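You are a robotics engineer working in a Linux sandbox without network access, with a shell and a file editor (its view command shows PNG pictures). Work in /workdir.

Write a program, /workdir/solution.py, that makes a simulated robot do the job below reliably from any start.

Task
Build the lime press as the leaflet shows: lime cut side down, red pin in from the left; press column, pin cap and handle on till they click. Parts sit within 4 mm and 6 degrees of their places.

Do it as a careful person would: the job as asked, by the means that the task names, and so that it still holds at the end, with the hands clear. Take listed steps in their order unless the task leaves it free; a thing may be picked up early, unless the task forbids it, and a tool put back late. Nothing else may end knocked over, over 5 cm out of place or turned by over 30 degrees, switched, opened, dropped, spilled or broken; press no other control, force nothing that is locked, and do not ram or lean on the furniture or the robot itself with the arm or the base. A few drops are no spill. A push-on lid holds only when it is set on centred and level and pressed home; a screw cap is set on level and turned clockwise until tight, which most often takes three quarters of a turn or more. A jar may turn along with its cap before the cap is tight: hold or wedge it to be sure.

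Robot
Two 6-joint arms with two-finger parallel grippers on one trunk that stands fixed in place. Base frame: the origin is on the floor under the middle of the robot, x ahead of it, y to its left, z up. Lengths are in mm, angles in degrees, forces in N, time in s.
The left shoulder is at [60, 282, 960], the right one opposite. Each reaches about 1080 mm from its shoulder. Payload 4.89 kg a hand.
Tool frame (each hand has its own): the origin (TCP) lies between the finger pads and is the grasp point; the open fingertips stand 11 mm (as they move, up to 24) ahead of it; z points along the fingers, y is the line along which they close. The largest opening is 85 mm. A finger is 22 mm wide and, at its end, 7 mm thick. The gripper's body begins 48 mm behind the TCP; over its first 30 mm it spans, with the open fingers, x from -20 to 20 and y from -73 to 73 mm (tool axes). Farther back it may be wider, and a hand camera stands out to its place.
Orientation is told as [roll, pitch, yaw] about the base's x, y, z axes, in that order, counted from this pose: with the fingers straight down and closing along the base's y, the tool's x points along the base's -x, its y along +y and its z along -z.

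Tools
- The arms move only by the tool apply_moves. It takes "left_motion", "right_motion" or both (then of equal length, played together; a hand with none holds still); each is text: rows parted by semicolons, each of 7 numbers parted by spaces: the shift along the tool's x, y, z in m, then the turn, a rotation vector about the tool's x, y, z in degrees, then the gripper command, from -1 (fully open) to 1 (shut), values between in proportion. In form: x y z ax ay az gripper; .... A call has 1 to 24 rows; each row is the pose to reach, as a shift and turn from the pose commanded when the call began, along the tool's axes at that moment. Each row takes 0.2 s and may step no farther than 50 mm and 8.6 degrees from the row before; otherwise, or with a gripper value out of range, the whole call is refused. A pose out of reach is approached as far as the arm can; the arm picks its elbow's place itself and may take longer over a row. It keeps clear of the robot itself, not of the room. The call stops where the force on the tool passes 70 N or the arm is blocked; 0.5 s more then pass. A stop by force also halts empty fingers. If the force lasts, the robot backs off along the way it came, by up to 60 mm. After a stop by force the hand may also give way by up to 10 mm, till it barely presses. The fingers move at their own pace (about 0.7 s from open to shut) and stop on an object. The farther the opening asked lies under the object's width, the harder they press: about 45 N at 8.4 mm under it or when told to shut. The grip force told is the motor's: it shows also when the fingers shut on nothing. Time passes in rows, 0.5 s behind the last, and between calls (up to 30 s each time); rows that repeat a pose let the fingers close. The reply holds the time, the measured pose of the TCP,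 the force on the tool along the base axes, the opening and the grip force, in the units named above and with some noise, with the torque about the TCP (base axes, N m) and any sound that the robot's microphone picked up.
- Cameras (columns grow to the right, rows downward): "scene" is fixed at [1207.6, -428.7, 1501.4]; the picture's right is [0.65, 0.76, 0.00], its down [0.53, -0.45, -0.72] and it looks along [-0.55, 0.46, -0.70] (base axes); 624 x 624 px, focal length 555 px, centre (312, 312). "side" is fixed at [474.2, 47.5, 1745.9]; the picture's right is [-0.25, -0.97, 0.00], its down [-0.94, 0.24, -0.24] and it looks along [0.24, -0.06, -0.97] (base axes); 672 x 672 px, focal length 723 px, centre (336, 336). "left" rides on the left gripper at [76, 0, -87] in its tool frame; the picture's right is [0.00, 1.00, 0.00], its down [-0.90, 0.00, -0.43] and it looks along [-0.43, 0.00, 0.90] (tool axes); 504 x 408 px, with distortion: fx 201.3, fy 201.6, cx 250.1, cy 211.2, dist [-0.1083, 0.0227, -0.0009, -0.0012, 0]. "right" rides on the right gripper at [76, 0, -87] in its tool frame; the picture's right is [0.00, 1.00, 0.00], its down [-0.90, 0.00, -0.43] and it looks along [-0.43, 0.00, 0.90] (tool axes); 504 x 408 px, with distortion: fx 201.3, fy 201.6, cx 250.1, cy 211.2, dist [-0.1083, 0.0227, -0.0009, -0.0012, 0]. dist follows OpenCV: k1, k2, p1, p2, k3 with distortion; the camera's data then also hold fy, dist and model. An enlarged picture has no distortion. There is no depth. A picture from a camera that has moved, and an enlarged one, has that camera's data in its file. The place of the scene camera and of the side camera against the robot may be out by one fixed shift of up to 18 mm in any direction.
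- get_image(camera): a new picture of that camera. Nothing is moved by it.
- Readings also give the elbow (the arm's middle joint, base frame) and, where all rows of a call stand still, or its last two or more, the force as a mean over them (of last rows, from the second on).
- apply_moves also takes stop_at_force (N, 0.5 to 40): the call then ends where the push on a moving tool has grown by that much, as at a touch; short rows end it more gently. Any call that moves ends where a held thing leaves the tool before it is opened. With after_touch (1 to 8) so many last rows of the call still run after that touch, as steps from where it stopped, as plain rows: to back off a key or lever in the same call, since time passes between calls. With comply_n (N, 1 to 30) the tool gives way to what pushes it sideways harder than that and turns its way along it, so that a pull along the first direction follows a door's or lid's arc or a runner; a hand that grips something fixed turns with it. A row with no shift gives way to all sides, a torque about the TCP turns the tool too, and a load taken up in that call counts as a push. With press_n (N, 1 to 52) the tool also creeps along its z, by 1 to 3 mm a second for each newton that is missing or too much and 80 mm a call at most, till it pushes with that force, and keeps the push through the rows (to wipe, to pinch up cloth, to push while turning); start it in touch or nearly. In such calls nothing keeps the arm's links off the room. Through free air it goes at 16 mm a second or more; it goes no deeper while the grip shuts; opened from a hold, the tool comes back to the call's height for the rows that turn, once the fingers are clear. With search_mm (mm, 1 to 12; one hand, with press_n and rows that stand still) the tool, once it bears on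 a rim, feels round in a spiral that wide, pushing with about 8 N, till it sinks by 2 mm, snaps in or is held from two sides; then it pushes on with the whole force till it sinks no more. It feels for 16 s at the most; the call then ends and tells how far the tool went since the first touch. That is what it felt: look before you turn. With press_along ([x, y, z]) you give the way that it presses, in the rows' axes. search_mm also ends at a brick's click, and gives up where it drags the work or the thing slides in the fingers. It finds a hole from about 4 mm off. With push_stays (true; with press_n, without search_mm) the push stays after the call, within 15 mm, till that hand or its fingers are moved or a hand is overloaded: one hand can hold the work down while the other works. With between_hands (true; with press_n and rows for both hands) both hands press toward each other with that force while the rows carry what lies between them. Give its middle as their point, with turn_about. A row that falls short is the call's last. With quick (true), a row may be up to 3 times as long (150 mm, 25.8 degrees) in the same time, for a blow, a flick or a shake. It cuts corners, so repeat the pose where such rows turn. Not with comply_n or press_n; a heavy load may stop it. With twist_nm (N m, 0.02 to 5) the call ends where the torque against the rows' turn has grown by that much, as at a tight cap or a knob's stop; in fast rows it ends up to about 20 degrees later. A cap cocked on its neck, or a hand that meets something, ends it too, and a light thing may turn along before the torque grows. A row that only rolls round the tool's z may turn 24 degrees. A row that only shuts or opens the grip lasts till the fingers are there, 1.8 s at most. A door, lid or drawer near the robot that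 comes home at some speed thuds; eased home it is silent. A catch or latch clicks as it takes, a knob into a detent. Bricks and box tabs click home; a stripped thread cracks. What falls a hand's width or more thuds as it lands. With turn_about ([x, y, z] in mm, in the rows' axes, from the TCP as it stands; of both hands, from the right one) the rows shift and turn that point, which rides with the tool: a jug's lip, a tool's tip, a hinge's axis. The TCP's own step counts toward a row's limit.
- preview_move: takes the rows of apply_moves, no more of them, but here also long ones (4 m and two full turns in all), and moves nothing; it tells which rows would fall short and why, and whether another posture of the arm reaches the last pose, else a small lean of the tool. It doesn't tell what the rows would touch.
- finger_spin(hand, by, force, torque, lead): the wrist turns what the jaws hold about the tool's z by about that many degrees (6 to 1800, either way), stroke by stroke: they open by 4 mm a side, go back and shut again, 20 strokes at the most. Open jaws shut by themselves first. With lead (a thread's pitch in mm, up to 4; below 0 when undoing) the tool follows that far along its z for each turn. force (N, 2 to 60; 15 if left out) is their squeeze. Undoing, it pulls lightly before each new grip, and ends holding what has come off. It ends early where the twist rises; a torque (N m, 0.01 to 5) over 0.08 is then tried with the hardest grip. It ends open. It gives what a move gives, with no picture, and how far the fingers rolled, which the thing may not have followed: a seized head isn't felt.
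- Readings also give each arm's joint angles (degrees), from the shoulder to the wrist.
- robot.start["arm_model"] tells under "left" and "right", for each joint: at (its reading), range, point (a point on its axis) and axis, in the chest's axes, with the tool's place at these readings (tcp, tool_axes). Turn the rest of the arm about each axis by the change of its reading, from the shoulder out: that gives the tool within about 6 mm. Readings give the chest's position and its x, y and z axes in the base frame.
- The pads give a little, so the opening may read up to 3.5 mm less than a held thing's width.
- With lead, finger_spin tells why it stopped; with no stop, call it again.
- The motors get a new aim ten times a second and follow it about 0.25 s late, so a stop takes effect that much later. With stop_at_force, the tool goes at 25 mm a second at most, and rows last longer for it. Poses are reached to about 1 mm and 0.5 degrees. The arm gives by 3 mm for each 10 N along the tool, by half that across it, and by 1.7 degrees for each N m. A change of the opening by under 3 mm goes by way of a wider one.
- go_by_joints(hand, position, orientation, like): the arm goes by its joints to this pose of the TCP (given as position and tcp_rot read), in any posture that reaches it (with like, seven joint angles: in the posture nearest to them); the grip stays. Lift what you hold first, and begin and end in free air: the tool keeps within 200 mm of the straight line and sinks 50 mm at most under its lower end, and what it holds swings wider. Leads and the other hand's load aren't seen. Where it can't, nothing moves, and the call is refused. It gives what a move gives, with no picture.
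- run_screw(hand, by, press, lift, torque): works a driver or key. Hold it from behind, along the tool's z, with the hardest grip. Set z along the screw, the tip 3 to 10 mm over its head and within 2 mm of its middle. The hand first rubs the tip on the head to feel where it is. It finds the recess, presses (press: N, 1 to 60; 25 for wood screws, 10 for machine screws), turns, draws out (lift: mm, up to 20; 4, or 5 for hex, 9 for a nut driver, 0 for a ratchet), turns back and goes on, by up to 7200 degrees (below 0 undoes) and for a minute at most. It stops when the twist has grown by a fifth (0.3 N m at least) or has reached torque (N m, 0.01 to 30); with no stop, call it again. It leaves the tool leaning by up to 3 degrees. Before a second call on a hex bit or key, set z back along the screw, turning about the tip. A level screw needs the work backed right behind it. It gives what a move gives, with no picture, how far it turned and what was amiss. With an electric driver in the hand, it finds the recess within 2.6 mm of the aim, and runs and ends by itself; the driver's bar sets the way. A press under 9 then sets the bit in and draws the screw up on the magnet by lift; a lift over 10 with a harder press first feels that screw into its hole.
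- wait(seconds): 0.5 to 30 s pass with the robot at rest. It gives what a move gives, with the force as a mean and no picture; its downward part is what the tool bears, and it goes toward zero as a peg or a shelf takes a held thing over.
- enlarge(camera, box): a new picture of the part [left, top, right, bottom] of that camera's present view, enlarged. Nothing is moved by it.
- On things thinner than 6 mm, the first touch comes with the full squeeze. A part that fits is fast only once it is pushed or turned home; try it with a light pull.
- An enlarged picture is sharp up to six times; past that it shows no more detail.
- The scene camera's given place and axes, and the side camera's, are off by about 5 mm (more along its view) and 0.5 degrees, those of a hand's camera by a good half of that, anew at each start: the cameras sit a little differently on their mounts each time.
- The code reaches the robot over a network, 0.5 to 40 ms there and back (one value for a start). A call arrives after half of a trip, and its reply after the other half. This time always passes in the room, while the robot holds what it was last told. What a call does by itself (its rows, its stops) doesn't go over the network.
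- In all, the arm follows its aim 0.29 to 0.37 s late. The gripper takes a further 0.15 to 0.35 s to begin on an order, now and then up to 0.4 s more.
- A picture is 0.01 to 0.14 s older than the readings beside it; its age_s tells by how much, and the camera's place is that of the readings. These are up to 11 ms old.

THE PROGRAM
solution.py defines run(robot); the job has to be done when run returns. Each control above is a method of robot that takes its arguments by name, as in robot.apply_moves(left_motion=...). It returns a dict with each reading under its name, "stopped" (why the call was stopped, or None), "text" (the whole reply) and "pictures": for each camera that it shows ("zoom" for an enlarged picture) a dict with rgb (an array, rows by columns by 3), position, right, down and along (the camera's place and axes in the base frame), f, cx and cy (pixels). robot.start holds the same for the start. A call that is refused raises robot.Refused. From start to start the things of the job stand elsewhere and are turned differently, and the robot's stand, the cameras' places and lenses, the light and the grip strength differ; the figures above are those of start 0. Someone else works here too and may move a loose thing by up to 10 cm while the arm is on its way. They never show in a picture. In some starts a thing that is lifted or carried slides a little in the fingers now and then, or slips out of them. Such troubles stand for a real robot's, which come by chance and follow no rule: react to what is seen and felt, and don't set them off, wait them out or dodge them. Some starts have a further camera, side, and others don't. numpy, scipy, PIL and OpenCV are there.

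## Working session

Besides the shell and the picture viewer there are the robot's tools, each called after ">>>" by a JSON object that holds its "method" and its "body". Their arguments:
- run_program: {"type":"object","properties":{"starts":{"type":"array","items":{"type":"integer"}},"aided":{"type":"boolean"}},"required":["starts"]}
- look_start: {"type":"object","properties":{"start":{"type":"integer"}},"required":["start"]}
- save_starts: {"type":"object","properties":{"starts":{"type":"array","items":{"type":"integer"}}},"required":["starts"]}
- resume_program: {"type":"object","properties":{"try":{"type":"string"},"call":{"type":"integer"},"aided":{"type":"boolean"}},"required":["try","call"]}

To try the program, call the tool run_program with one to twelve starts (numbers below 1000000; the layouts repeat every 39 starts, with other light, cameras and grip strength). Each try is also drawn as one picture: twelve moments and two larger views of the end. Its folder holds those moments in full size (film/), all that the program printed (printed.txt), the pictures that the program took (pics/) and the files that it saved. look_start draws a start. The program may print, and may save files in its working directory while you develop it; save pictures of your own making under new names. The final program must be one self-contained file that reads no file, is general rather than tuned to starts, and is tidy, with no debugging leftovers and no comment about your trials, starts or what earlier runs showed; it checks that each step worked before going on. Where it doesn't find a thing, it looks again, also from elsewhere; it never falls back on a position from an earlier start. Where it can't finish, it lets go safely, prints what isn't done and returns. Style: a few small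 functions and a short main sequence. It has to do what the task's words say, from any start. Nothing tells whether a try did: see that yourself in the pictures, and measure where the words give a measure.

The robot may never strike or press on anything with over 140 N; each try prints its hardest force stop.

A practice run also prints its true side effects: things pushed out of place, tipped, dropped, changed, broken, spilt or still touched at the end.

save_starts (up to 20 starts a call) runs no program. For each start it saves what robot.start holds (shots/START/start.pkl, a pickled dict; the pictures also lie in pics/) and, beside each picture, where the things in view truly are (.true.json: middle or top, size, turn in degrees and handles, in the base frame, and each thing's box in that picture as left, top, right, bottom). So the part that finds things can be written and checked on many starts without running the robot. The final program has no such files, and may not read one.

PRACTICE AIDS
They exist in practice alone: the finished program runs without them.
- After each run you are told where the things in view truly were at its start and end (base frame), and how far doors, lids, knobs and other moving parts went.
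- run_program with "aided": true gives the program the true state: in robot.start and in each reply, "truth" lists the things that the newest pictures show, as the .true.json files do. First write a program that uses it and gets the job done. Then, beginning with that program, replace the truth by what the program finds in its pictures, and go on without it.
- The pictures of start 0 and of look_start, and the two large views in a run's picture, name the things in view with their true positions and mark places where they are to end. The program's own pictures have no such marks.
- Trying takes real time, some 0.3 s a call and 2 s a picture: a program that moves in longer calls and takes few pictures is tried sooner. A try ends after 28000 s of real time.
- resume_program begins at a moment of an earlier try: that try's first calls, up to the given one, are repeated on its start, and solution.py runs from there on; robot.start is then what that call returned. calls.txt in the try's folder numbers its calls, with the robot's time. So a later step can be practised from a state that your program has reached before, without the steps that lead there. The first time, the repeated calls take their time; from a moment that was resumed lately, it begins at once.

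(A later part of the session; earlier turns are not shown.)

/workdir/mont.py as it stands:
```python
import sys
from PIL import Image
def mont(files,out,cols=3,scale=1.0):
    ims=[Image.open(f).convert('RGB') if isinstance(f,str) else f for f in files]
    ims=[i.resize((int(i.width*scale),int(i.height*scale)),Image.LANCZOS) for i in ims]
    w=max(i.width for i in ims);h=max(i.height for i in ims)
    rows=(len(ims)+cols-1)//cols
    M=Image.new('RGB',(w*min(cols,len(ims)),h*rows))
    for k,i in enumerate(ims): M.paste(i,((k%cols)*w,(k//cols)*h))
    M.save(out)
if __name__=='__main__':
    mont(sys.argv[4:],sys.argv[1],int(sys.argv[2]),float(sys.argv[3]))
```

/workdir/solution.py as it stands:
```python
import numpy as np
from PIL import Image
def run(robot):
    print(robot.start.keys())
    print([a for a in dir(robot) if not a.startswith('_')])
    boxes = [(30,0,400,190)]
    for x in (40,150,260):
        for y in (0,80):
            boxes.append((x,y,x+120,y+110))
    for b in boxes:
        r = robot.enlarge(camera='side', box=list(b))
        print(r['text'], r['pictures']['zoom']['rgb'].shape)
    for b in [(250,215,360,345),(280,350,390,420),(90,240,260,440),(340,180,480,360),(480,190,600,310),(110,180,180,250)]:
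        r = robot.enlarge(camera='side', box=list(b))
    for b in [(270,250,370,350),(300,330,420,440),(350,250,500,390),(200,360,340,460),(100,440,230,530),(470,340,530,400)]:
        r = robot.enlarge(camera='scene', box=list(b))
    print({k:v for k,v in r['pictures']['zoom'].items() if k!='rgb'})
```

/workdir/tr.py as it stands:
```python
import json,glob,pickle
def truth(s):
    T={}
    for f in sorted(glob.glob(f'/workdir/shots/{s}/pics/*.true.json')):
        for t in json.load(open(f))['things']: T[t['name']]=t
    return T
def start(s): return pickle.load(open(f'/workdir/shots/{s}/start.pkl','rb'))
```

```bash
cd /workdir; python3 - <<'E'
from tr import *
for s in range(39):
    T=truth(s)
    t=T['press funnel']
    if t['tilt']: print(s,t)
    if 'lime press leaflet' in T: print(s,T['lime press leaflet'],T['right press parts tray']['centre'] if 'right press parts tray' in T else '')
for s in (9,11,26,30):
    for n,t in truth(s).items(): print(s,n,t['centre'],t['yaw'],t['foot_top_z'])
E
```

```text
4 {'name': 'press funnel', 'centre': [903.0, 86.0, 762.0], 'size': [58.0, 58.0, 32.0], 'yaw': 74.0, 'tilt': 7, 'foot_top_z': [741.0, 782.0], 'box': [221, 286, 262, 327]}
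6 {'name': 'press funnel', 'centre': [839.0, 132.0, 763.0], 'size': [58.0, 58.0, 32.0], 'yaw': 64.0, 'tilt': 5, 'foot_top_z': [743.0, 782.0], 'box': [227, 285, 268, 325]}
7 {'name': 'lime press leaflet', 'centre': [999.0, 21.0, 873.0], 'size': [420.0, 193.0, 265.0], 'yaw': -97.0, 'tilt': 0, 'foot_top_z': [740.0, 1005.0], 'box': [3, 0, 359, 301]} [662.0, -230.0, 748.0]
8 {'name': 'press funnel', 'centre': [918.0, 184.0, 757.0], 'size': [58.0, 58.0, 32.0], 'yaw': -74.0, 'tilt': 33, 'foot_top_z': [721.0, 792.0], 'box': [106, 218, 150, 254]}
9 {'name': 'press funnel', 'centre': [923.0, 189.0, 763.0], 'size': [58.0, 58.0, 32.0], 'yaw': -15.0, 'tilt': 1, 'foot_top_z': [746.0, 780.0], 'box': [136, 311, 182, 355]}
10 {'name': 'press funnel', 'centre': [883.0, 343.0, 757.0], 'size': [58.0, 58.0, 32.0], 'yaw': 166.0, 'tilt': 33, 'foot_top_z': [723.0, 791.0], 'box': [96, 210, 138, 253]}
12 {'name': 'press funnel', 'centre': [1024.0, 96.0, 757.0], 'size': [58.0, 58.0, 32.0], 'yaw': -27.0, 'tilt': 33, 'foot_top_z': [723.0, 791.0], 'box': [297, 255, 336, 284]}
14 {'name': 'press funnel', 'centre': [738.0, 167.0, 762.0], 'size': [58.0, 58.0, 32.0], 'yaw': 154.0, 'tilt': 33, 'foot_top_z': [728.0, 796.0], 'box': [191, 300, 234, 343]}
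14 {'name': 'lime press leaflet', 'centre': [1033.0, 125.0, 873.0], 'size': [420.0, 193.0, 265.0], 'yaw': -87.0, 'tilt': 0, 'foot_top_z': [740.0, 1005.0], 'box': [0, 0, 347, 226]} [712.0, -180.0, 748.0]
17 {'name': 'press funnel', 'centre': [921.0, 52.0, 757.0], 'size': [58.0, 58.0, 32.0], 'yaw': -14.0, 'tilt': 33, 'foot_top_z': [723.0, 791.0], 'box': [198, 293, 238, 326]}
18 {'name': 'press funnel', 'centre': [887.0, 284.0, 756.0], 'size': [58.0, 58.0, 32.0], 'yaw': -27.0, 'tilt': 3, 'foot_top_z': [738.0, 775.0], 'box': [62, 327, 103, 368]}
19 {'name': 'press funnel', 'centre': [1023.0, 283.0, 757.0], 'size': [58.0, 58.0, 32.0], 'yaw': -153.0, 'tilt': 33, 'foot_top_z': [723.0, 791.0], 'box': [264, 138, 303, 169]}
23 {'name': 'press funnel', 'centre': [834.0, 340.0, 757.0], 'size': [58.0, 58.0, 32.0], 'yaw': 140.0, 'tilt': 33, 'foot_top_z': [721.0, 792.0], 'box': [74, 207, 112, 249]}
24 {'name': 'press funnel', 'centre': [865.0, 151.0, 757.0], 'size': [58.0, 58.0, 32.0], 'yaw': -68.0, 'tilt': 33, 'foot_top_z': [728.0, 786.0], 'box': [308, 240, 338, 264]}
29 {'name': 'press funnel', 'centre': [869.0, 288.0, 762.0], 'size': [58.0, 58.0, 32.0], 'yaw': -73.0, 'tilt': 2, 'foot_top_z': [745.0, 779.0], 'box': [80, 424, 130, 472]}
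30 {'name': 'press funnel', 'centre': [769.0, 9.0, 757.0], 'size': [58.0, 58.0, 32.0], 'yaw': -55.0, 'tilt': 33, 'foot_top_z': [721.0, 792.0], 'box': [318, 255, 352, 281]}
31 {'name': 'press funnel', 'centre': [974.0, 142.0, 757.0], 'size': [58.0, 58.0, 32.0], 'yaw': 90.0, 'tilt': 33, 'foot_top_z': [728.0, 786.0], 'box': [149, 263, 187, 296]}
32 {'name': 'press funnel', 'centre': [760.0, 268.0, 757.0], 'size': [58.0, 58.0, 32.0], 'yaw': 68.0, 'tilt': 16, 'foot_top_z': [731.0, 783.0], 'box': [85, 241, 116, 269]}
32 {'name': 'lime press leaflet', 'centre': [936.0, 54.0, 873.0], 'size': [420.0, 193.0, 265.0], 'yaw': -89.0, 'tilt': 0, 'foot_top_z': [740.0, 1005.0], 'box': [0, 0, 376, 217]} [612.0, -180.0, 748.0]
33 {'name': 'press funnel', 'centre': [1022.0, 147.0, 757.0], 'size': [58.0, 58.0, 32.0], 'yaw': 134.0, 'tilt': 33, 'foot_top_z': [721.0, 792.0], 'box': [268, 141, 307, 174]}
35 {'name': 'press funnel', 'centre': [741.0, 235.0, 756.0], 'size': [58.0, 58.0, 32.0], 'yaw': 156.0, 'tilt': 2, 'foot_top_z': [739.0, 774.0], 'box': [140, 190, 171, 224]}
36 {'name': 'press funnel', 'centre': [971.0, 308.0, 757.0], 'size': [58.0, 58.0, 32.0], 'yaw': -84.0, 'tilt': 33, 'foot_top_z': [728.0, 786.0], 'box': [233, 208, 267, 234]}
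37 {'name': 'press funnel', 'centre': [871.0, 273.0, 757.0], 'size': [58.0, 58.0, 32.0], 'yaw': -45.0, 'tilt': 33, 'foot_top_z': [721.0, 792.0], 'box': [138, 160, 178, 192]}
9 press base [810.0, 7.0, 749.0] -85.0 [740.0, 757.0]
9 juice beaker [973.0, -183.0, 766.0] -4.0 [740.0, 792.0]
9 ring bracket [831.0, 219.0, 762.0] 2.0 [745.0, 779.0]
9 press funnel [923.0, 189.0, 763.0] -15.0 [746.0, 780.0]
9 press strainer [880.0, -344.0, 748.0] 110.0 [740.0, 756.0]
9 key lime half [799.0, -380.0, 751.0] -118.0 [740.0, 762.0]
9 press lever [851.0, -125.0, 759.0] -90.0 [745.0, 773.0]
9 pivot pin [753.0, 160.0, 756.0] 91.0 [745.0, 767.0]
9 press column [964.0, -43.0, 812.0] -176.0 [740.0, 885.0]
9 pin cap [724.0, -135.0, 756.0] 92.0 [745.0, 767.0]
9 lever handle [752.0, -185.0, 757.0] -90.0 [745.0, 769.0]
9 right press parts tray [812.0, -180.0, 748.0] -90.0 [740.0, 756.0]
9 left press parts tray [811.0, 211.0, 754.0] -88.0 [740.0, 768.0]
11 press base [743.0, -34.0, 749.0] 111.0 [740.0, 757.0]
11 juice beaker [862.0, -276.0, 771.0] -178.0 [745.0, 797.0]
11 ring bracket [764.0, 200.0, 762.0] -90.0 [745.0, 779.0]
11 press funnel [806.0, 316.0, 756.0] -113.0 [740.0, 772.0]
11 press strainer [900.0, -404.0, 748.0] -60.0 [740.0, 756.0]
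11 key lime half [798.0, -412.0, 751.0] 30.0 [740.0, 762.0]
11 press lever [881.0, -184.0, 759.0] -102.0 [745.0, 773.0]
11 pivot pin [752.0, 111.0, 756.0] 90.0 [745.0, 767.0]
11 press column [972.0, 144.0, 812.0] 140.0 [740.0, 885.0]
11 pin cap [755.0, -168.0, 756.0] 82.0 [745.0, 767.0]
11 lever handle [772.0, -222.0, 757.0] -102.0 [745.0, 769.0]
11 left press parts tray [812.0, 160.0, 754.0] -90.0 [740.0, 768.0]
26 press base [779.0, 15.0, 749.0] -95.0 [740.0, 757.0]
26 juice beaker [780.0, -191.0, 771.0] -99.0 [745.0, 797.0]
26 ring bracket [714.0, 250.0, 762.0] -90.0 [745.0, 779.0]
26 press funnel [800.0, 354.0, 756.0] 146.0 [740.0, 772.0]
26 press strainer [604.0, -32.0, 748.0] -109.0 [740.0, 756.0]
26 key lime half [733.0, -356.0, 751.0] -15.0 [740.0, 762.0]
26 press lever [801.0, -125.0, 759.0] -90.0 [745.0, 773.0]
26 pivot pin [702.0, 161.0, 756.0] 90.0 [745.0, 767.0]
26 press column [917.0, 323.0, 812.0] -176.0 [740.0, 885.0]
26 pin cap [674.0, -135.0, 756.0] 93.0 [745.0, 767.0]
26 lever handle [702.0, -185.0, 757.0] -90.0 [745.0, 769.0]
26 right press parts tray [763.0, -181.0, 748.0] -90.0 [740.0, 756.0]
26 left press parts tray [762.0, 210.0, 754.0] -90.0 [740.0, 768.0]
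30 press base [559.0, -82.0, 749.0] 102.0 [740.0, 757.0]
30 juice beaker [605.0, -464.0, 766.0] 20.0 [740.0, 792.0]
30 ring bracket [608.0, 280.0, 757.0] 119.0 [740.0, 774.0]
30 press funnel [769.0, 9.0, 757.0] -55.0 [721.0, 792.0]
30 press strainer [785.0, -287.0, 748.0] 116.0 [740.0, 756.0]
30 key lime half [643.0, -318.0, 756.0] -177.0 [745.0, 767.0]
30 press lever [651.0, -225.0, 759.0] -90.0 [745.0, 773.0]
30 pivot pin [552.0, 61.0, 756.0] 90.0 [745.0, 767.0]
30 press column [615.0, 83.0, 817.0] 129.0 [745.0, 890.0]
30 pin cap [524.0, -235.0, 756.0] 93.0 [745.0, 767.0]
30 lever handle [552.0, -285.0, 757.0] -90.0 [745.0, 769.0]
30 right press parts tray [612.0, -280.0, 748.0] -90.0 [740.0, 756.0]
30 left press parts tray [612.0, 110.0, 754.0] -90.0 [740.0, 768.0]
```

```bash
cd /workdir; python3 mont.py v/a.png 2 1.3 runs/004_start1/pics/000_scene.png runs/004_start1/pics/000_side.png
```

```text
(no output)
```

View /workdir/v/a.png

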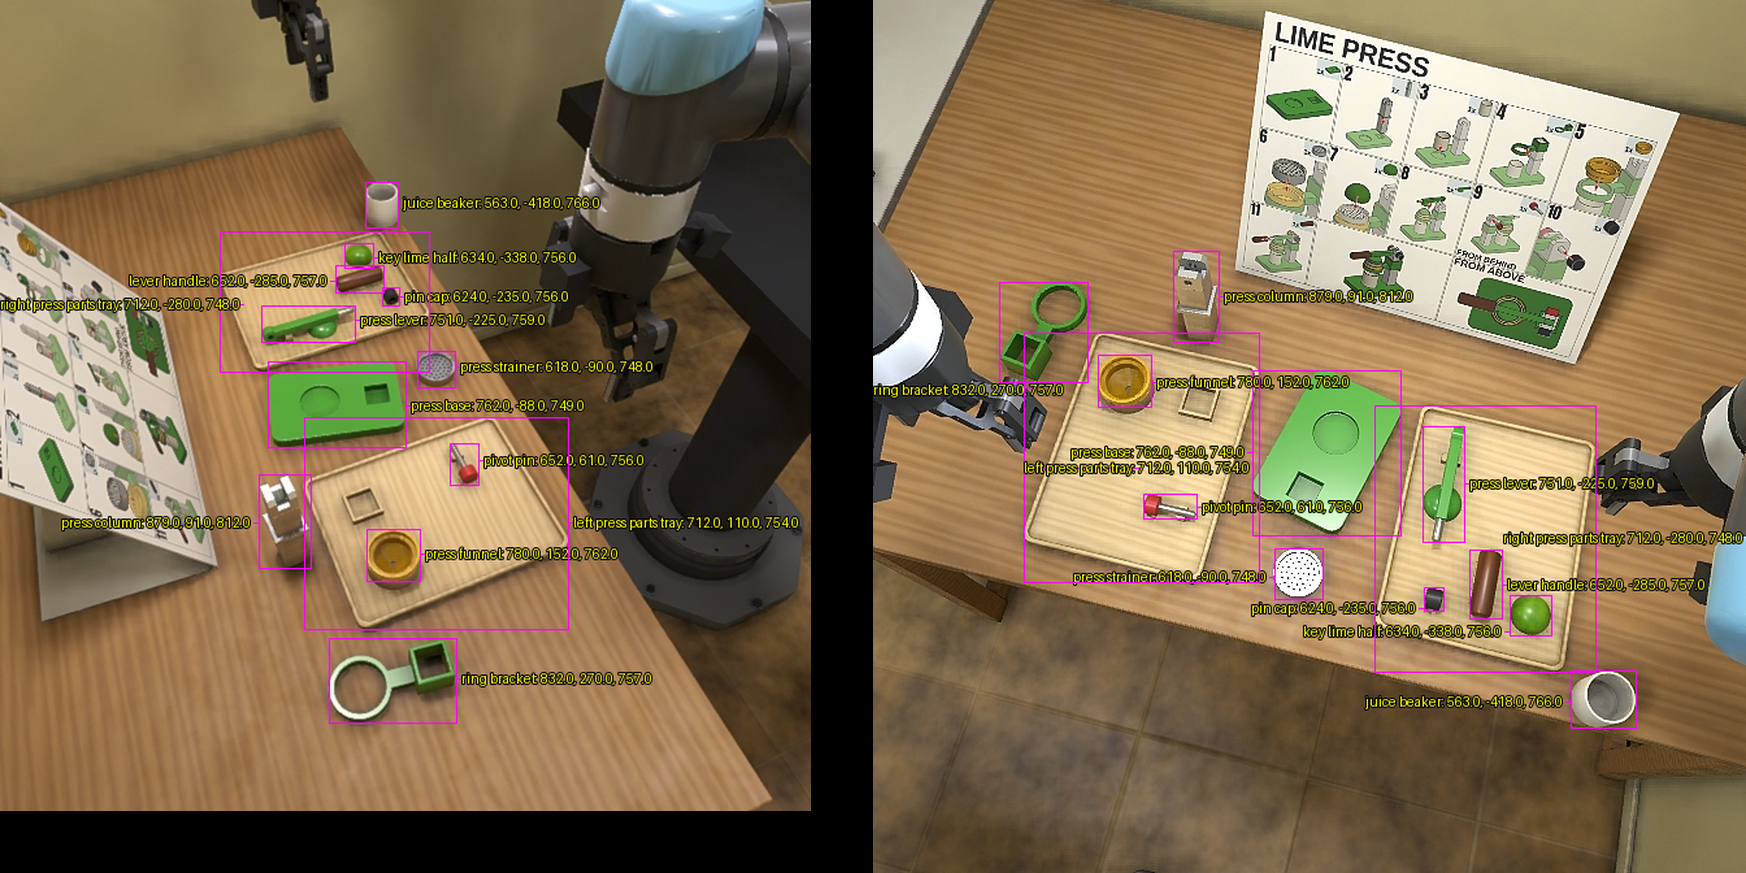

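```bash
cd /workdir; cat > x_lib.py <<'E'
import numpy as np, time, pickle
from scipy.spatial.transform import Rotation as Rot
DOWN=np.diag([-1.,1,-1])
def rot(axis,deg): return Rot.from_rotvec(np.radians(deg)*np.asarray(axis,float)/np.linalg.norm(axis)).as_matrix()
X,Y,Z=np.eye(3)
def tool(yaw=0,tilt=0,spin=0): return rot(Z,yaw)@rot(Y,-tilt)@rot(Z,spin)@DOWN
class Bot:
    def __init__(s,robot):
        s.r=robot; s.last=robot.start; s.grip={'left':-1,'right':-1}; s.truth={}; s.note(robot.start)
    def note(s,r):
        if 'left_position' in r: s.last=r
        for t in r.get('truth',[]) or []: s.truth[t['name']]=t
        return r
    def pose(s,h):
        return np.array(s.last[h+'_position']),Rot.from_euler('xyz',s.last[h+'_tcp_rot'],degrees=True).as_matrix()@DOWN
    def move(s,h,p=None,R=None,gap=None,step=45,hold=0,**kw):
        p0,R0=s.pose(h)
        p=p0 if p is None else np.asarray(p,float); R=R0 if R is None else R
        if gap is not None: s.grip[h]=float(np.clip(1-2*gap/85,-1,1))
        d=R0.T@(p-p0); w=Rot.from_matrix(R0.T@R).as_rotvec(degrees=True)
        n=int(max(1,np.ceil(np.linalg.norm(d)/step),np.ceil(np.linalg.norm(w)/8.3)))
        fr=[(i+1)/n for i in range(n)]+[1]*hold
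        rows=';'.join('%.5f %.5f %.5f %.3f %.3f %.3f %.3f'%(*(d*f/1000),*(w*f),s.grip[h]) for f in fr)
        return s.note(s.r.apply_moves(**{h+'_motion':rows},**kw))
    def say(s,h,tag=''):
        r=s.last
        print(tag,h,'t',r['clock'],r[h+'_position'],r[h+'_tcp_rot'],'F',r[h+'_ft_force'],'gap',r[h+'_finger_gap'],r[h+'_grip_force'],'stop',r['stopped'],[ (k,v) for k,v in r.items() if 'sound' in k or 'heard' in k])
E
cat x_lib.py > solution.py; cat >> solution.py <<'E'
def run(robot):
    b=Bot(robot)
    t=time.time()
    r=b.move('left',[800,11,950]); print(time.time()-t, r['text'], list(r['pictures']), list(r)); t=time.time()
    r=robot.enlarge(camera='left',box=[126,60,378,264]); print(time.time()-t,r['text'],list(r),r['pictures']['zoom']['rgb'].shape,{k:v for k,v in r['pictures']['zoom'].items() if k!='rgb'}); t=time.time()
    r=robot.enlarge(camera='left',box=[150,60,350,260]); print(time.time()-t,r['text'],r['pictures']['zoom']['rgb'].shape,{k:v for k,v in r['pictures']['zoom'].items() if k!='rgb'}); t=time.time()
    r=robot.enlarge(camera='left',box=[0,0,504,408]); print(time.time()-t,r['text'],r['pictures']['zoom']['rgb'].shape,{k:v for k,v in r['pictures']['zoom'].items() if k!='rgb'}); t=time.time()
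    r=robot.get_image(camera='left'); print(time.time()-t,r['text'],list(r)); t=time.time()
    r=robot.wait(seconds=0.5); print(time.time()-t,r['text'],list(r)); t=time.time()
    r=b.note(robot.go_by_joints(hand='left',position=[800,11,900],orientation=[0,0,30])); print(time.time()-t,r['text'],list(r)); t=time.time()
    r=b.move('left',gap=0,hold=3); b.say('left')
    r=robot.enlarge(camera='left',box=[190,220,310,320])
    r=robot.preview_move(left_motion='-0.3 0 0 0 0 0 1'); print(r)
    # drag the base by its recess
    c=np.array([803,11,0])+rot(Z,-11)@[-15,0,0]
    b.move('left',c+[0,0,800],tool(30)); b.say('left')
    r=b.move('left',c+[0,0,755],stop_at_force=4,step=4); b.say('left'); print(r['text'])
    p,R=b.pose('left')
    b.move('left',p+[0,0,1.5]); b.say('left')
    for i in range(4):
        b.move('left',b.pose('left')[0]+[22,0,0],step=10); b.say('left')
    b.move('left',b.pose('left')[0]+[0,0,150]); b.say('left')
E
```

```text
(no output)
```

>>> {"method": "run_program", "body": {"starts": [0], "aided": true}}

```text
start 0: the program ran to its end; ended at 18 s after 18 calls; force stops 1, the hardest at 70 N; side effects: none; picture: runs/005_start0/film.png
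truly, at the start (base frame, mm): press base middle [803.0, 11.0, 749.0], turned -101.0 degrees; juice beaker middle [814.0, -309.0, 766.0], turned -137.0 degrees; ring bracket middle [732.0, 260.0, 762.0], turned 98.0 degrees; press funnel middle [952.0, 211.0, 756.0], turned -95.0 degrees; press strainer middle [706.0, -361.0, 748.0], turned -83.0 degrees; key lime half middle [635.0, -40.0, 751.0], turned -61.0 degrees; press lever middle [801.0, -125.0, 759.0], turned -90.0 degrees; pivot pin middle [702.0, 161.0, 756.0], turned 90.0 degrees; press column middle [638.0, 41.0, 812.0], turned 52.0 degrees; pin cap middle [674.0, -135.0, 756.0], turned 92.0 degrees; lever handle middle [702.0, -185.0, 757.0], turned -90.0 degrees; left press parts tray middle [762.0, 210.0, 754.0], turned -90.0 degrees; right press parts tray middle [762.0, -180.0, 748.0], turned -90.0 degrees
truly, at the end (base frame, mm): press base middle [872.0, 7.0, 749.0], turned -102.0 degrees; juice beaker middle [814.0, -309.0, 766.0], turned -137.0 degrees; ring bracket middle [732.0, 260.0, 762.0], turned 98.0 degrees; press funnel middle [952.0, 211.0, 756.0], turned -95.0 degrees; press strainer middle [706.0, -361.0, 748.0], turned -83.0 degrees; key lime half middle [635.0, -40.0, 751.0], turned -61.0 degrees; press lever middle [801.0, -125.0, 759.0], turned -90.0 degrees; pivot pin middle [702.0, 161.0, 756.0], turned 90.0 degrees; press column middle [638.0, 41.0, 812.0], turned 52.0 degrees; pin cap middle [674.0, -135.0, 756.0], turned 92.0 degrees; lever handle middle [702.0, -185.0, 757.0], turned -90.0 degrees; lime press leaflet middle [1108.0, 45.0, 873.0], turned -93.0 degrees; right press parts tray middle [762.0, -180.0, 748.0], turned -90.0 degrees; left press parts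 tray middle [762.0, 210.0, 754.0], turned -90.0 degrees
ilt': 90, 'foot_top_z': [745.0, 769.0]}, {'name': 'right press parts tray', 'centre': [762.0, -180.0, 748.0], 'size': [200.0, 260.0, 16.0], 'yaw': -90.0, 'tilt': 0, 'foot_top_z': [740.0, 756.0]}, {'name': 'left press parts tray', 'centre': [762.0, 210.0, 754.0], 'size': [200.0, 260.0, 28.0], 'yaw': -90.0, 'tilt': 0, 'foot_top_z': [740.0, 768.0]}, {'name': 'lime press leaflet', 'centre': [1108.0, 45.0, 873.0], 'size': [420.0, 193.0, 265.0], 'yaw': -93.0, 'tilt': 0, 'foot_top_z': [740.0, 1005.0]}], 'pictures': {}}
 left t 8.5 [789.0, 14.3, 798.7] [-0.3, 0.0, 30.1] F [0.1, -0.2, -0.6] gap 0.2 34.4 stop None []
 left t 10.7 [788.4, 13.6, 776.3] [-0.3, 0.0, 30.1] F [0.9, 0.1, 0.5] gap 0.2 35.1 stop stopped in row 8 (left hand): the force on the tool changed by as much as was asked; the commanded pose now lies on the row's line, as far along as the tool got []
clock: 10.7
left_position: [788.4, 13.6, 776.3]
left_tcp_rot: [-0.3, 0.0, 30.1]
left_ft_force: [0.9, 0.1, 0.5]
left_wrist_torque: [0.0, 0.01, 0.0]
left_finger_gap: 0.2
left_grip_force: 35.1
left_joint angles: [19.9, 59.1, 0.0, 55.1, 114.3, 89.8, 50.0]
left_elbow: [400.0, 290.4, 1175.0]
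right_position: [481.8, -286.2, 1042.5]
right_tcp_rot: [0.0, 0.0, 0.0]
right_ft_force: [0.4, -0.2, 0.7]
right_wrist_torque: [0.02, -0.03, 0.03]
right_finger_gap: 85.6
right_grip_force: 0.0
right_joint angles: [0.0, -7.9, 0.0, 112.1, 104.2, 90.0, 0.0]
right_elbow: [0.6, -409.9, 1381.7]
left joints allow a turn about the tool's z of: [220.0, -120.0]
chest position: [0.1, 0.1, 960.0]
chest axes: [[1.0, 0.0, 0.0], [0.0, 1.0, 0.0], [0.0, 0.0, 1.0]]
stopped in row 8 (left hand): the force on the tool changed by as much as was asked; the commanded pose now lies on the row's line, as far along as the tool got
 left t 11.5 [788.3, 13.6, 777.5] [-0.3, 0.0, 30.1] F [-0.2, 0.8, 0.8] gap 0.2 35.4 stop None []
 left t 12.7 [806.2, 13.2, 777.2] [0.2, 0.6, 30.2] F [-10.3, 1.4, 3.2] gap 0.2 34.8 stop None []
 left t 14.0 [828.1, 13.4, 777.7] [0.3, 0.7, 30.2] F [-13.9, 1.0, 5.1] gap 0.2 35.5 stop None []
 left t 15.2 [850.2, 12.9, 778.7] [0.2, 0.7, 30.1] F [-12.0, 0.6, 2.1] gap 0.2 35.2 stop None []
 left t 16.7 [875.7, 13.1, 781.3] [0.0, 0.2, 30.1] F [-0.1, -1.0, 1.4] gap 0.2 34.6 stop stopped in row 3 (left hand): the force on the tool passed its limit at 70 N (the readings are from after the stop); the commanded pose is now the measured one []
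 left t 18.0 [875.2, 13.1, 883.8] [-0.4, -0.1, 30.2] F [0.2, 0.2, 0.5] gap 0.2 35.2 stop None []
```

```bash
cd /workdir; ls runs runs/005*/pics | tr '\n' ' '
```

```text
runs: 003_start0 004_start1 005_start0  runs/005_start0/pics: 000_left.json 000_left.png 000_right.json 000_right.png 000_scene.json 000_scene.png 000_side.json 000_side.png 002_zoom.json 002_zoom.png 003_zoom.json 003_zoom.png 004_zoom.json 004_zoom.png 005_left.json 005_left.png 010_zoom.json 010_zoom.png 
```

```bash
cd /workdir; cut -c1-420 runs/005_start0/printed.txt | grep -v '^right_\|^chest' | head -60; P=runs/005_start0/pics; python3 mont.py v/a.png 3 1 $P/002_zoom.png $P/003_zoom.png $P/004_zoom.png $P/005_left.png $P/010_zoom.png; cat $P/00[2345]*.json
```

```text
1.9951133728027344 clock: 2.5
left_position: [801.7, 12.7, 948.1]
left_tcp_rot: [0.0, 0.0, 0.0]
left_ft_force: [-0.3, -0.2, 0.4]
left_wrist_torque: [-0.03, -0.01, 0.03]
left_finger_gap: 85.4
left_grip_force: 0.0
left_joint angles: [19.7, 54.1, 0.0, 38.7, 92.7, 90.0, 19.7]
left_elbow: [381.0, 296.1, 1210.2]
left joints allow a turn about the tool's z of: [190.0, -150.0]
1.3277437686920166 1.81 times; it has an f, cx and cy of its own ['stopped', 'text', '1.81 times; it has an f, cx and cy of its own', 'truth', 'pictures'] (408, 504, 3) {'position': array([ 725.6,   11.5, 1034.6]), 'right': array([-0.    ,  1.    ,  0.0012]), 'down': array([ 9.030e-01, -6.000e-04,  4.296e-01]), 'along': array([ 0.4296,  0.0011, -0.903 ]), 'f': 364.8, 'cx': 246.6, 'cy': 304.7, 'age_s': 0.035}
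0.8138203620910645 1.90 times; it has an f, cx and cy of its own (408, 504, 3) {'position': array([ 725.6,   11.6, 1034.7]), 'right': array([-0.    ,  1.    ,  0.0011]), 'down': array([ 9.030e-01, -5.000e-04,  4.298e-01]), 'along': array([ 4.298e-01,  9.000e-04, -9.030e-01]), 'f': 382.3, 'cx': 251.3, 'cy': 312.3, 'age_s': 0.022}
0.8392989635467529 0.87 times; it has an f, cx and cy of its own (408, 504, 3) {'position': array([ 725.5,   11.6, 1034.7]), 'right': array([-0.e+00,  1.e+00,  9.e-04]), 'down': array([ 9.029e-01, -4.000e-04,  4.299e-01]), 'along': array([ 4.299e-01,  8.000e-04, -9.029e-01]), 'f': 175.8, 'cx': 248.2, 'cy': 209.6, 'age_s': 0.042}
0.8942344188690186 taken ['stopped', 'text', 'taken', 'truth', 'pictures']
0.7870736122131348 clock: 3.6
left_position: [801.7, 12.7, 949.1]
left_tcp_rot: [0.0, 0.0, 0.0]
left_ft_force: [0.4, 0.4, -0.1]
left_mean force: [-0.01, 0.09, 0.21]
left_wrist_torque: [-0.01, 0.02, 0.01]
left_finger_gap: 85.4
left_grip_force: 0.0
left_joint angles: [19.6, 54.0, 0.0, 38.7, 92.8, 90.0, 19.7]
left_elbow: [381.3, 298.7, 1207.5]
1.0065805912017822 clock: 5.0
left_position: [800.4, 10.9, 900.4]
left_tcp_rot: [0.2, 0.2, 30.3]
left_ft_force: [-0.9, 0.5, 0.0]
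left_wrist_torque: [-0.02, 0.03, 0.01]
left_finger_gap: 85.4
left_grip_force: 0.0
left_joint angles: [19.8, 55.1, 0.0, 43.7, 98.6, 90.0, 50.1]
left_elbow: [385.4, 294.7, 1200.3]
 left t 7.2 [800.5, 11.1, 900.2] [0.2, 0.2, 30.1] F [0.3, 0.2, 0.0] gap 0.2 34.8 stop None []
{'stopped': None, 'text': 'left hand would fall short: row 1 (row 1: joint 3 at its end (1 is at the shoulder); short by 191.0 mm and 0.0 degrees; no clear posture reaches the last pose from here)', 'left hand would fall short': 'row 1 (row 1: joint 3 at its end (1 is at the shoulder); short by 191.0 mm and 0.0 degrees; no clear posture reaches the last pose from here)', 'truth': [{'name': 'press base', 'centre': [80
 left t 8.5 [789.0, 14.3, 798.7] [-0.3, 0.0, 30.1] F [0.1, -0.2, -0.6] gap 0.2 34.4 stop None []
 left t 10.7 [788.4, 13.6, 776.3] [-0.3, 0.0, 30.1] F [0.9, 0.1, 0.5] gap 0.2 35.1 stop stopped in row 8 (left hand): the force on the tool changed by as much as was asked; the commanded pose now lies on the row's line, as far along as the tool got []
clock: 10.7
left_position: [788.4, 13.6, 776.3]
left_tcp_rot: [-0.3, 0.0, 30.1]
left_ft_force: [0.9, 0.1, 0.5]
left_wrist_torque: [0.0, 0.01, 0.0]
left_finger_gap: 0.2
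left_grip_force: 35.1
left_joint angles: [19.9, 59.1, 0.0, 55.1, 114.3, 89.8, 50.0]
left_elbow: [400.0, 290.4, 1175.0]
left joints allow a turn about the tool's z of: [220.0, -120.0]
stopped in row 8 (left hand): the force on the tool changed by as much as was asked; the commanded pose now lies on the row's line, as far along as the tool got
 left t 11.5 [788.3, 13.6, 777.5] [-0.3, 0.0, 30.1] F [-0.2, 0.8, 0.8] gap 0.2 35.4 stop None []
 left t 12.7 [806.2, 13.2, 777.2] [0.2, 0.6, 30.2] F [-10.3, 1.4, 3.2] gap 0.2 34.8 stop None []
 left t 14.0 [828.1, 13.4, 777.7] [0.3, 0.7, 30.2] F [-13.9, 1.0, 5.1] gap 0.2 35.5 stop None []
 left t 15.2 [850.2, 12.9, 778.7] [0.2, 0.7, 30.1] F [-12.0, 0.6, 2.1] gap 0.2 35.2 stop None []
 left t 16.7 [875.7, 13.1, 781.3] [0.0, 0.2, 30.1] F [-0.1, -1.0, 1.4] gap 0.2 34.6 stop stopped in row 3 (left hand): the force on the tool passed its limit at 70 N (the readings are from after the stop); the commanded pose is now the measured one []
 left t 18.0 [875.2, 13.1, 883.8] [-0.4, -0.1, 30.2] F [0.2, 0.2, 0.5] gap 0.2 35.2 stop None []
{"position": [725.6, 11.5, 1034.6], "right": [-0.0, 1.0, 0.0012], "down": [0.903, -0.0006, 0.4296], "along": [0.4296, 0.0011, -0.903], "f": 364.8, "cx": 246.6, "cy": 304.7, "age_s": 0.035}{"position": [725.6, 11.6, 1034.7], "right": [-0.0, 1.0, 0.0011], "down": [0.903, -0.0005, 0.4298], "along": [0.4298, 0.0009, -0.903], "f": 382.3, "cx": 251.3, "cy": 312.3, "age_s": 0.022}{"position": [725.5, 11.6, 1034.7], "right": [-0.0, 1.0, 0.0009], "down": [0.9029, -0.0004, 0.4299], "along": [0.4299, 0.0008, -0.9029], "f": 175.8, "cx": 248.2, "cy": 209.6, "age_s": 0.042}{"position": [725.5, 11.7, 1034.7], "right": [-0.0, 1.0, 0.0008], "down": [0.9029, -0.0003, 0.43], "along": [0.43, 0.0007, -0.9029], "f": 201.3, "cx": 250.1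, "cy": 211.2, "fy": 201.6, "dist": [-0.1083, 0.0227, -0.0009, -0.0012, 0], "model": "radial", "age_s": 0.029}
```

View /workdir/v/a.png

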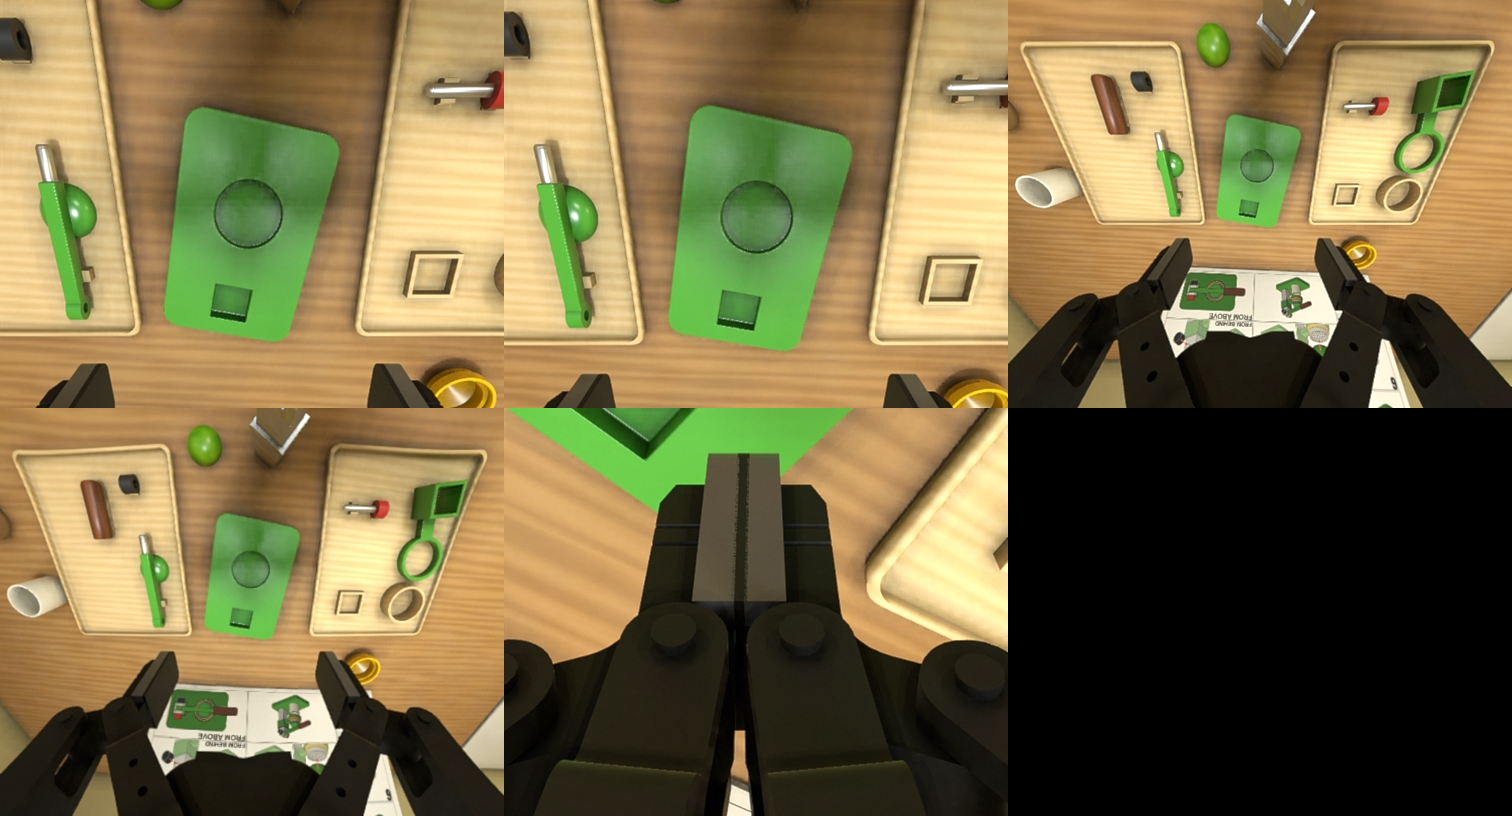

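View /workdir/runs/005_start0/film.png

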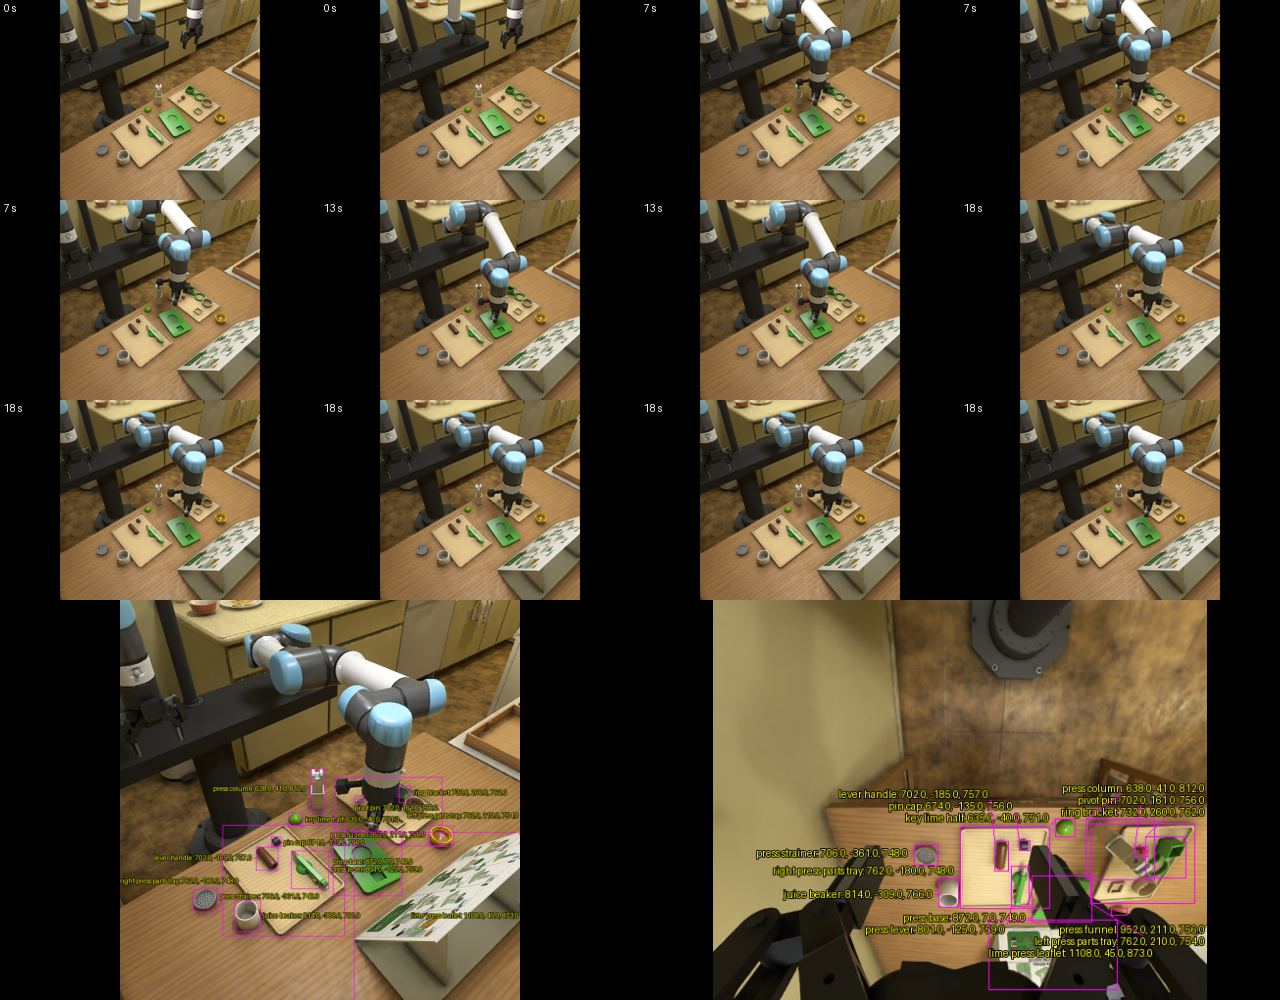

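```bash
cd /workdir; cat >> x_lib.py <<'E'
CAMP=np.array([76.,0,-87]); CAMR=np.array([[0,1,0],[-.9026,0,-.4304],[-.4304,0,.9026]])
def elbow_reach(h,p,R):
    s=1 if h=='left' else -1
    W=np.asarray(p)-242*R[:,2]-[60,420*s,960]
    psi=np.arctan2(W[1],W[0])+s*np.arcsin(134.3/np.hypot(W[0],W[1]))
    et=np.array([-np.sin(psi),np.cos(psi),0]); er=np.array([np.cos(psi),np.sin(psi),0])
    a=np.cross(R[:,2],et); a/=np.linalg.norm(a)
    w=W-100*a
    return np.hypot(w@er,w[2]), np.degrees(np.arctan2(np.cross(a,-R[:,0])@-R[:,2],a@-R[:,0]))
def view_pose(target,R,dist,off=12):
    ray=R@(CAMR[2]*np.cos(np.radians(off))-CAMR[1]*np.sin(np.radians(off)))
    return np.asarray(target)-dist*ray-R@CAMP
def zoom(b,h,target,radius):
    p,R=b.pose(h); c=CAMR@(R.T@(np.asarray(target)-p)-CAMP)
    x=c[:2]/c[2]; r2=x@x; uv=x*(1-.1083*r2+.0227*r2*r2)*201.4+[250.1,211.2]
    k=max(34,radius/c[2]*201.4)
    box=[uv[0]-k*1.235,uv[1]-k,uv[0]+k*1.235,uv[1]+k]
    box=[int(round(v)) for v in np.clip(box,0,[504,408,504,408])]
    return b.note(b.r.enlarge(camera=h,box=box))['pictures']['zoom']
def orient(R): return [float(v) for v in Rot.from_matrix(R@DOWN).as_euler('xyz',degrees=True)]
def goto(b,h,p,R):
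    b.move(h,p,R); b.move(h,p,R,hold=2)
E
cat x_lib.py > solution.py; cat >> solution.py <<'E'
def run(robot):
    b=Bot(robot); T=dict(b.truth); shots=[]
    def look(h,name,rad,views,dz=0):
        c=np.array(T[name]['centre'])+[0,0,dz]
        for yaw,tilt,dist in views:
            R=tool(yaw,tilt); p=view_pose(c,R,dist)
            d,j7=elbow_reach(h,p,R)
            if d>795 or abs(j7)>165 or p[2]<(915 if name=='press column' else 830): print('skip',name,yaw,tilt,d,j7,p); continue
            q,Q=b.pose(h)
            b.move(h,[q[0],q[1],max(q[2],930)])
            b.move(h,[p[0],p[1],max(p[2],930)],R)
            b.move(h,p,R,hold=3)
            z=zoom(b,h,c,rad); shots.append((h,name,z,b.pose(h)))
            print(name,yaw,tilt,np.round(p),round(d),round(j7),b.last[h+'_joint angles'],b.last['stopped'])
    look('left','press base',105,[(0,0,260),(90,0,260),(-90,0,260),(0,25,280),(-60,30,280),(120,-15,260)])
    look('left','press column',30,[(0,0,170),(90,0,170),(-38,0,170),(52,20,190)],dz=60)
    look('left','press column',80,[(-38,40,330),(-128,40,330),(52,35,330)])
    look('left','ring bracket',72,[(0,0,200),(90,0,200),(-90,35,260),(0,35,260),(80,30,260)])
    look('left','pivot pin',34,[(0,0,190),(90,0,190),(-90,35,260),(0,35,260)])
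    look('left','press funnel',36,[(0,20,220),(-40,30,240),(30,40,300),(0,45,320)])
    goto(b,'left',[600,330,1050],tool())
    look('right','press lever',75,[(0,0,200),(90,0,200),(-90,0,200),(90,40,290),(0,35,260)])
    look('right','pin cap',25,[(0,0,190),(90,0,190),(-90,30,260),(0,35,260)])
    look('right','lever handle',42,[(0,0,190),(90,0,190),(-90,30,260),(140,30,260)])
    look('right','juice beaker',42,[(0,0,200),(90,0,200),(0,35,260)])
    look('right','press strainer',34,[(0,0,190),(90,0,190),(0,35,260)])
    look('right','key lime half',30,[(90,0,260),(60,35,300)])
    look('right','press base',105,[(0,0,260),(90,0,260),(-90,0,260),(30,30,280)])
    pickle.dump((T,shots),open('shots.pkl','wb'))
    goto(b,'right',[600,-150,1020],tool(90,60))
    robot.get_image(camera='right')
    goto(b,'left',[650,130,1020],tool(0))
    robot.get_image(camera='right')
    goto(b,'left',[650,130,1020],tool(90))
    robot.get_image(camera='right')
    b.move('left',gap=30,hold=4)
    robot.get_image(camera='right'); robot.get_image(camera='scene')
E
```

```text
(no output)
```

>>> {"method": "run_program", "body": {"starts": [0], "aided": true}}

```text
start 0: the program crashed; ended at 119 s after 87 calls; force stops 0; side effects: none; picture: runs/006_start0/film.png
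truly, at the start (base frame, mm): press base middle [803.0, 11.0, 749.0], turned -101.0 degrees; juice beaker middle [814.0, -309.0, 766.0], turned -137.0 degrees; ring bracket middle [732.0, 260.0, 762.0], turned 98.0 degrees; press funnel middle [952.0, 211.0, 756.0], turned -95.0 degrees; press strainer middle [706.0, -361.0, 748.0], turned -83.0 degrees; key lime half middle [635.0, -40.0, 751.0], turned -61.0 degrees; press lever middle [801.0, -125.0, 759.0], turned -90.0 degrees; pivot pin middle [702.0, 161.0, 756.0], turned 90.0 degrees; press column middle [638.0, 41.0, 812.0], turned 52.0 degrees; pin cap middle [674.0, -135.0, 756.0], turned 92.0 degrees; lever handle middle [702.0, -185.0, 757.0], turned -90.0 degrees; left press parts tray middle [762.0, 210.0, 754.0], turned -90.0 degrees; right press parts tray middle [762.0, -180.0, 748.0], turned -90.0 degrees
truly, at the end (base frame, mm): press base middle [803.0, 11.0, 749.0], turned -101.0 degrees; juice beaker middle [814.0, -309.0, 766.0], turned -137.0 degrees; ring bracket middle [732.0, 260.0, 762.0], turned 98.0 degrees; press funnel middle [952.0, 211.0, 756.0], turned -95.0 degrees; press strainer middle [706.0, -361.0, 748.0], turned -83.0 degrees; key lime half middle [635.0, -40.0, 751.0], turned -61.0 degrees; press lever middle [801.0, -125.0, 759.0], turned -90.0 degrees; pivot pin middle [702.0, 161.0, 756.0], turned 90.0 degrees; press column middle [638.0, 41.0, 812.0], turned 52.0 degrees; pin cap middle [674.0, -135.0, 756.0], turned 92.0 degrees; lever handle middle [702.0, -185.0, 757.0], turned -90.0 degrees; left press parts tray middle [762.0, 210.0, 754.0], turned -90.0 degrees; right press parts tray middle [762.0, -180.0, 748.0], turned -90.0 degrees; lime press leaflet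 middle [1108.0, 45.0, 873.0], turned -93.0 degrees
 None
press base -60 30 [761.  83. 915.] 589 -47 [8.5, 35.5, 0.0, 87.9, 143.1, 67.0, -47.5] None
press base 120 -15 [774.  61. 905.] 657 135 [13.7, 41.0, 0.0, 73.1, 125.0, 79.1, 134.8] None
press column 0 0 [674.  41. 950.] 652 21 [21.1, 33.7, 0.0, 74.4, 108.4, 90.2, 21.0] None
press column 90 0 [638.  77. 950.] 605 109 [19.1, 27.1, 0.0, 84.7, 112.0, 90.0, 108.8] None
press column -38 0 [667.  19. 950.] 657 -15 [22.9, 34.5, 0.0, 73.2, 107.8, 90.2, -15.0] None
press column 52 20 [636.  38. 975.] 623 81 [29.2, 29.4, 0.0, 80.5, 113.1, 109.6, 80.6] None
press column -38 40 [519. 134. 991.] 322 -23 [9.4, -0.5, 0.0, 133.7, 169.7, 72.3, -22.7] None
press column -128 40 [731. 160. 991.] 727 -135 [0.2, 43.2, 0.0, 54.0, 69.5, 59.2, -135.4] None
press column 52 35 [ 555.  -65. 1003.] 659 98 [44.7, 33.2, 0.0, 72.4, 100.9, 124.5, 98.1] None
ring bracket 0 0 [761. 260. 869.] 625 2 [2.1, 37.7, 0.0, 80.4, 118.1, 90.0, 1.9] None
ring bracket 90 0 [732. 289. 869.] 591 90 [-0.4, 33.6, 0.0, 87.6, 121.2, 90.0, 89.4] None
ring bracket -90 35 [732. 343. 907.] 587 -110 [-16.6, 31.9, 0.0, 88.4, 109.0, 56.7, -109.7] None
ring bracket 0 35 [649. 260. 907.] 387 3 [3.1, 19.6, 0.0, 123.5, 177.7, 91.7, 2.7] None
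ring bracket 80 30 [720. 191. 913.] 638 99 [17.9, 37.9, 0.0, 76.8, 109.8, 119.7, 99.2] None
pivot pin 0 0 [734. 161. 854.] 624 10 [10.3, 39.0, 0.0, 80.8, 119.9, 89.9, 10.4] None
pivot pin 90 0 [702. 193. 854.] 584 98 [8.1, 34.4, 0.0, 88.7, 123.0, 89.9, 98.1] None
pivot pin -90 35 [702. 244. 901.] 550 -101 [-0.9, 35.9, 0.0, 72.7, 89.4, 72.1, 175.3] None
Traceback (most recent call last):
  File "solution.py", line 68, in run
    look('left','pivot pin',34,[(0,0,190),(90,0,190),(-90,35,260),(0,35,260)])
    ~~~~^^^^^^^^^^^^^^^^^^^^^^^^^^^^^^^^^^^^^^^^^^^^^^^^^^^^^^^^^^^^^^^^^^^^^^
  File "solution.py", line 61, in look
    b.move(h,p,R,hold=3)
    ~~~~~~^^^^^^^^^^^^^^
  File "solution.py", line 24, in move
    return s.note(s.r.apply_moves(**{h+'_motion':rows},**kw))
                  ~~~~~~~~~~~~~~~^^^^^^^^^^^^^^^^^^^^^^^^^^^
Refused: the rows must be a list of 1 to 24 entries
```

```bash
cd /workdir; ls runs/006*/ ; ls runs/006*/pics | tail -12
```

```text
calls.txt
film
film.png
pics
printed.txt
solution.py
079_zoom.json
079_zoom.png
084_zoom.json
084_zoom.png
089_zoom.json
089_zoom.png
093_zoom.json
093_zoom.png
098_zoom.json
098_zoom.png
103_zoom.json
103_zoom.png
```

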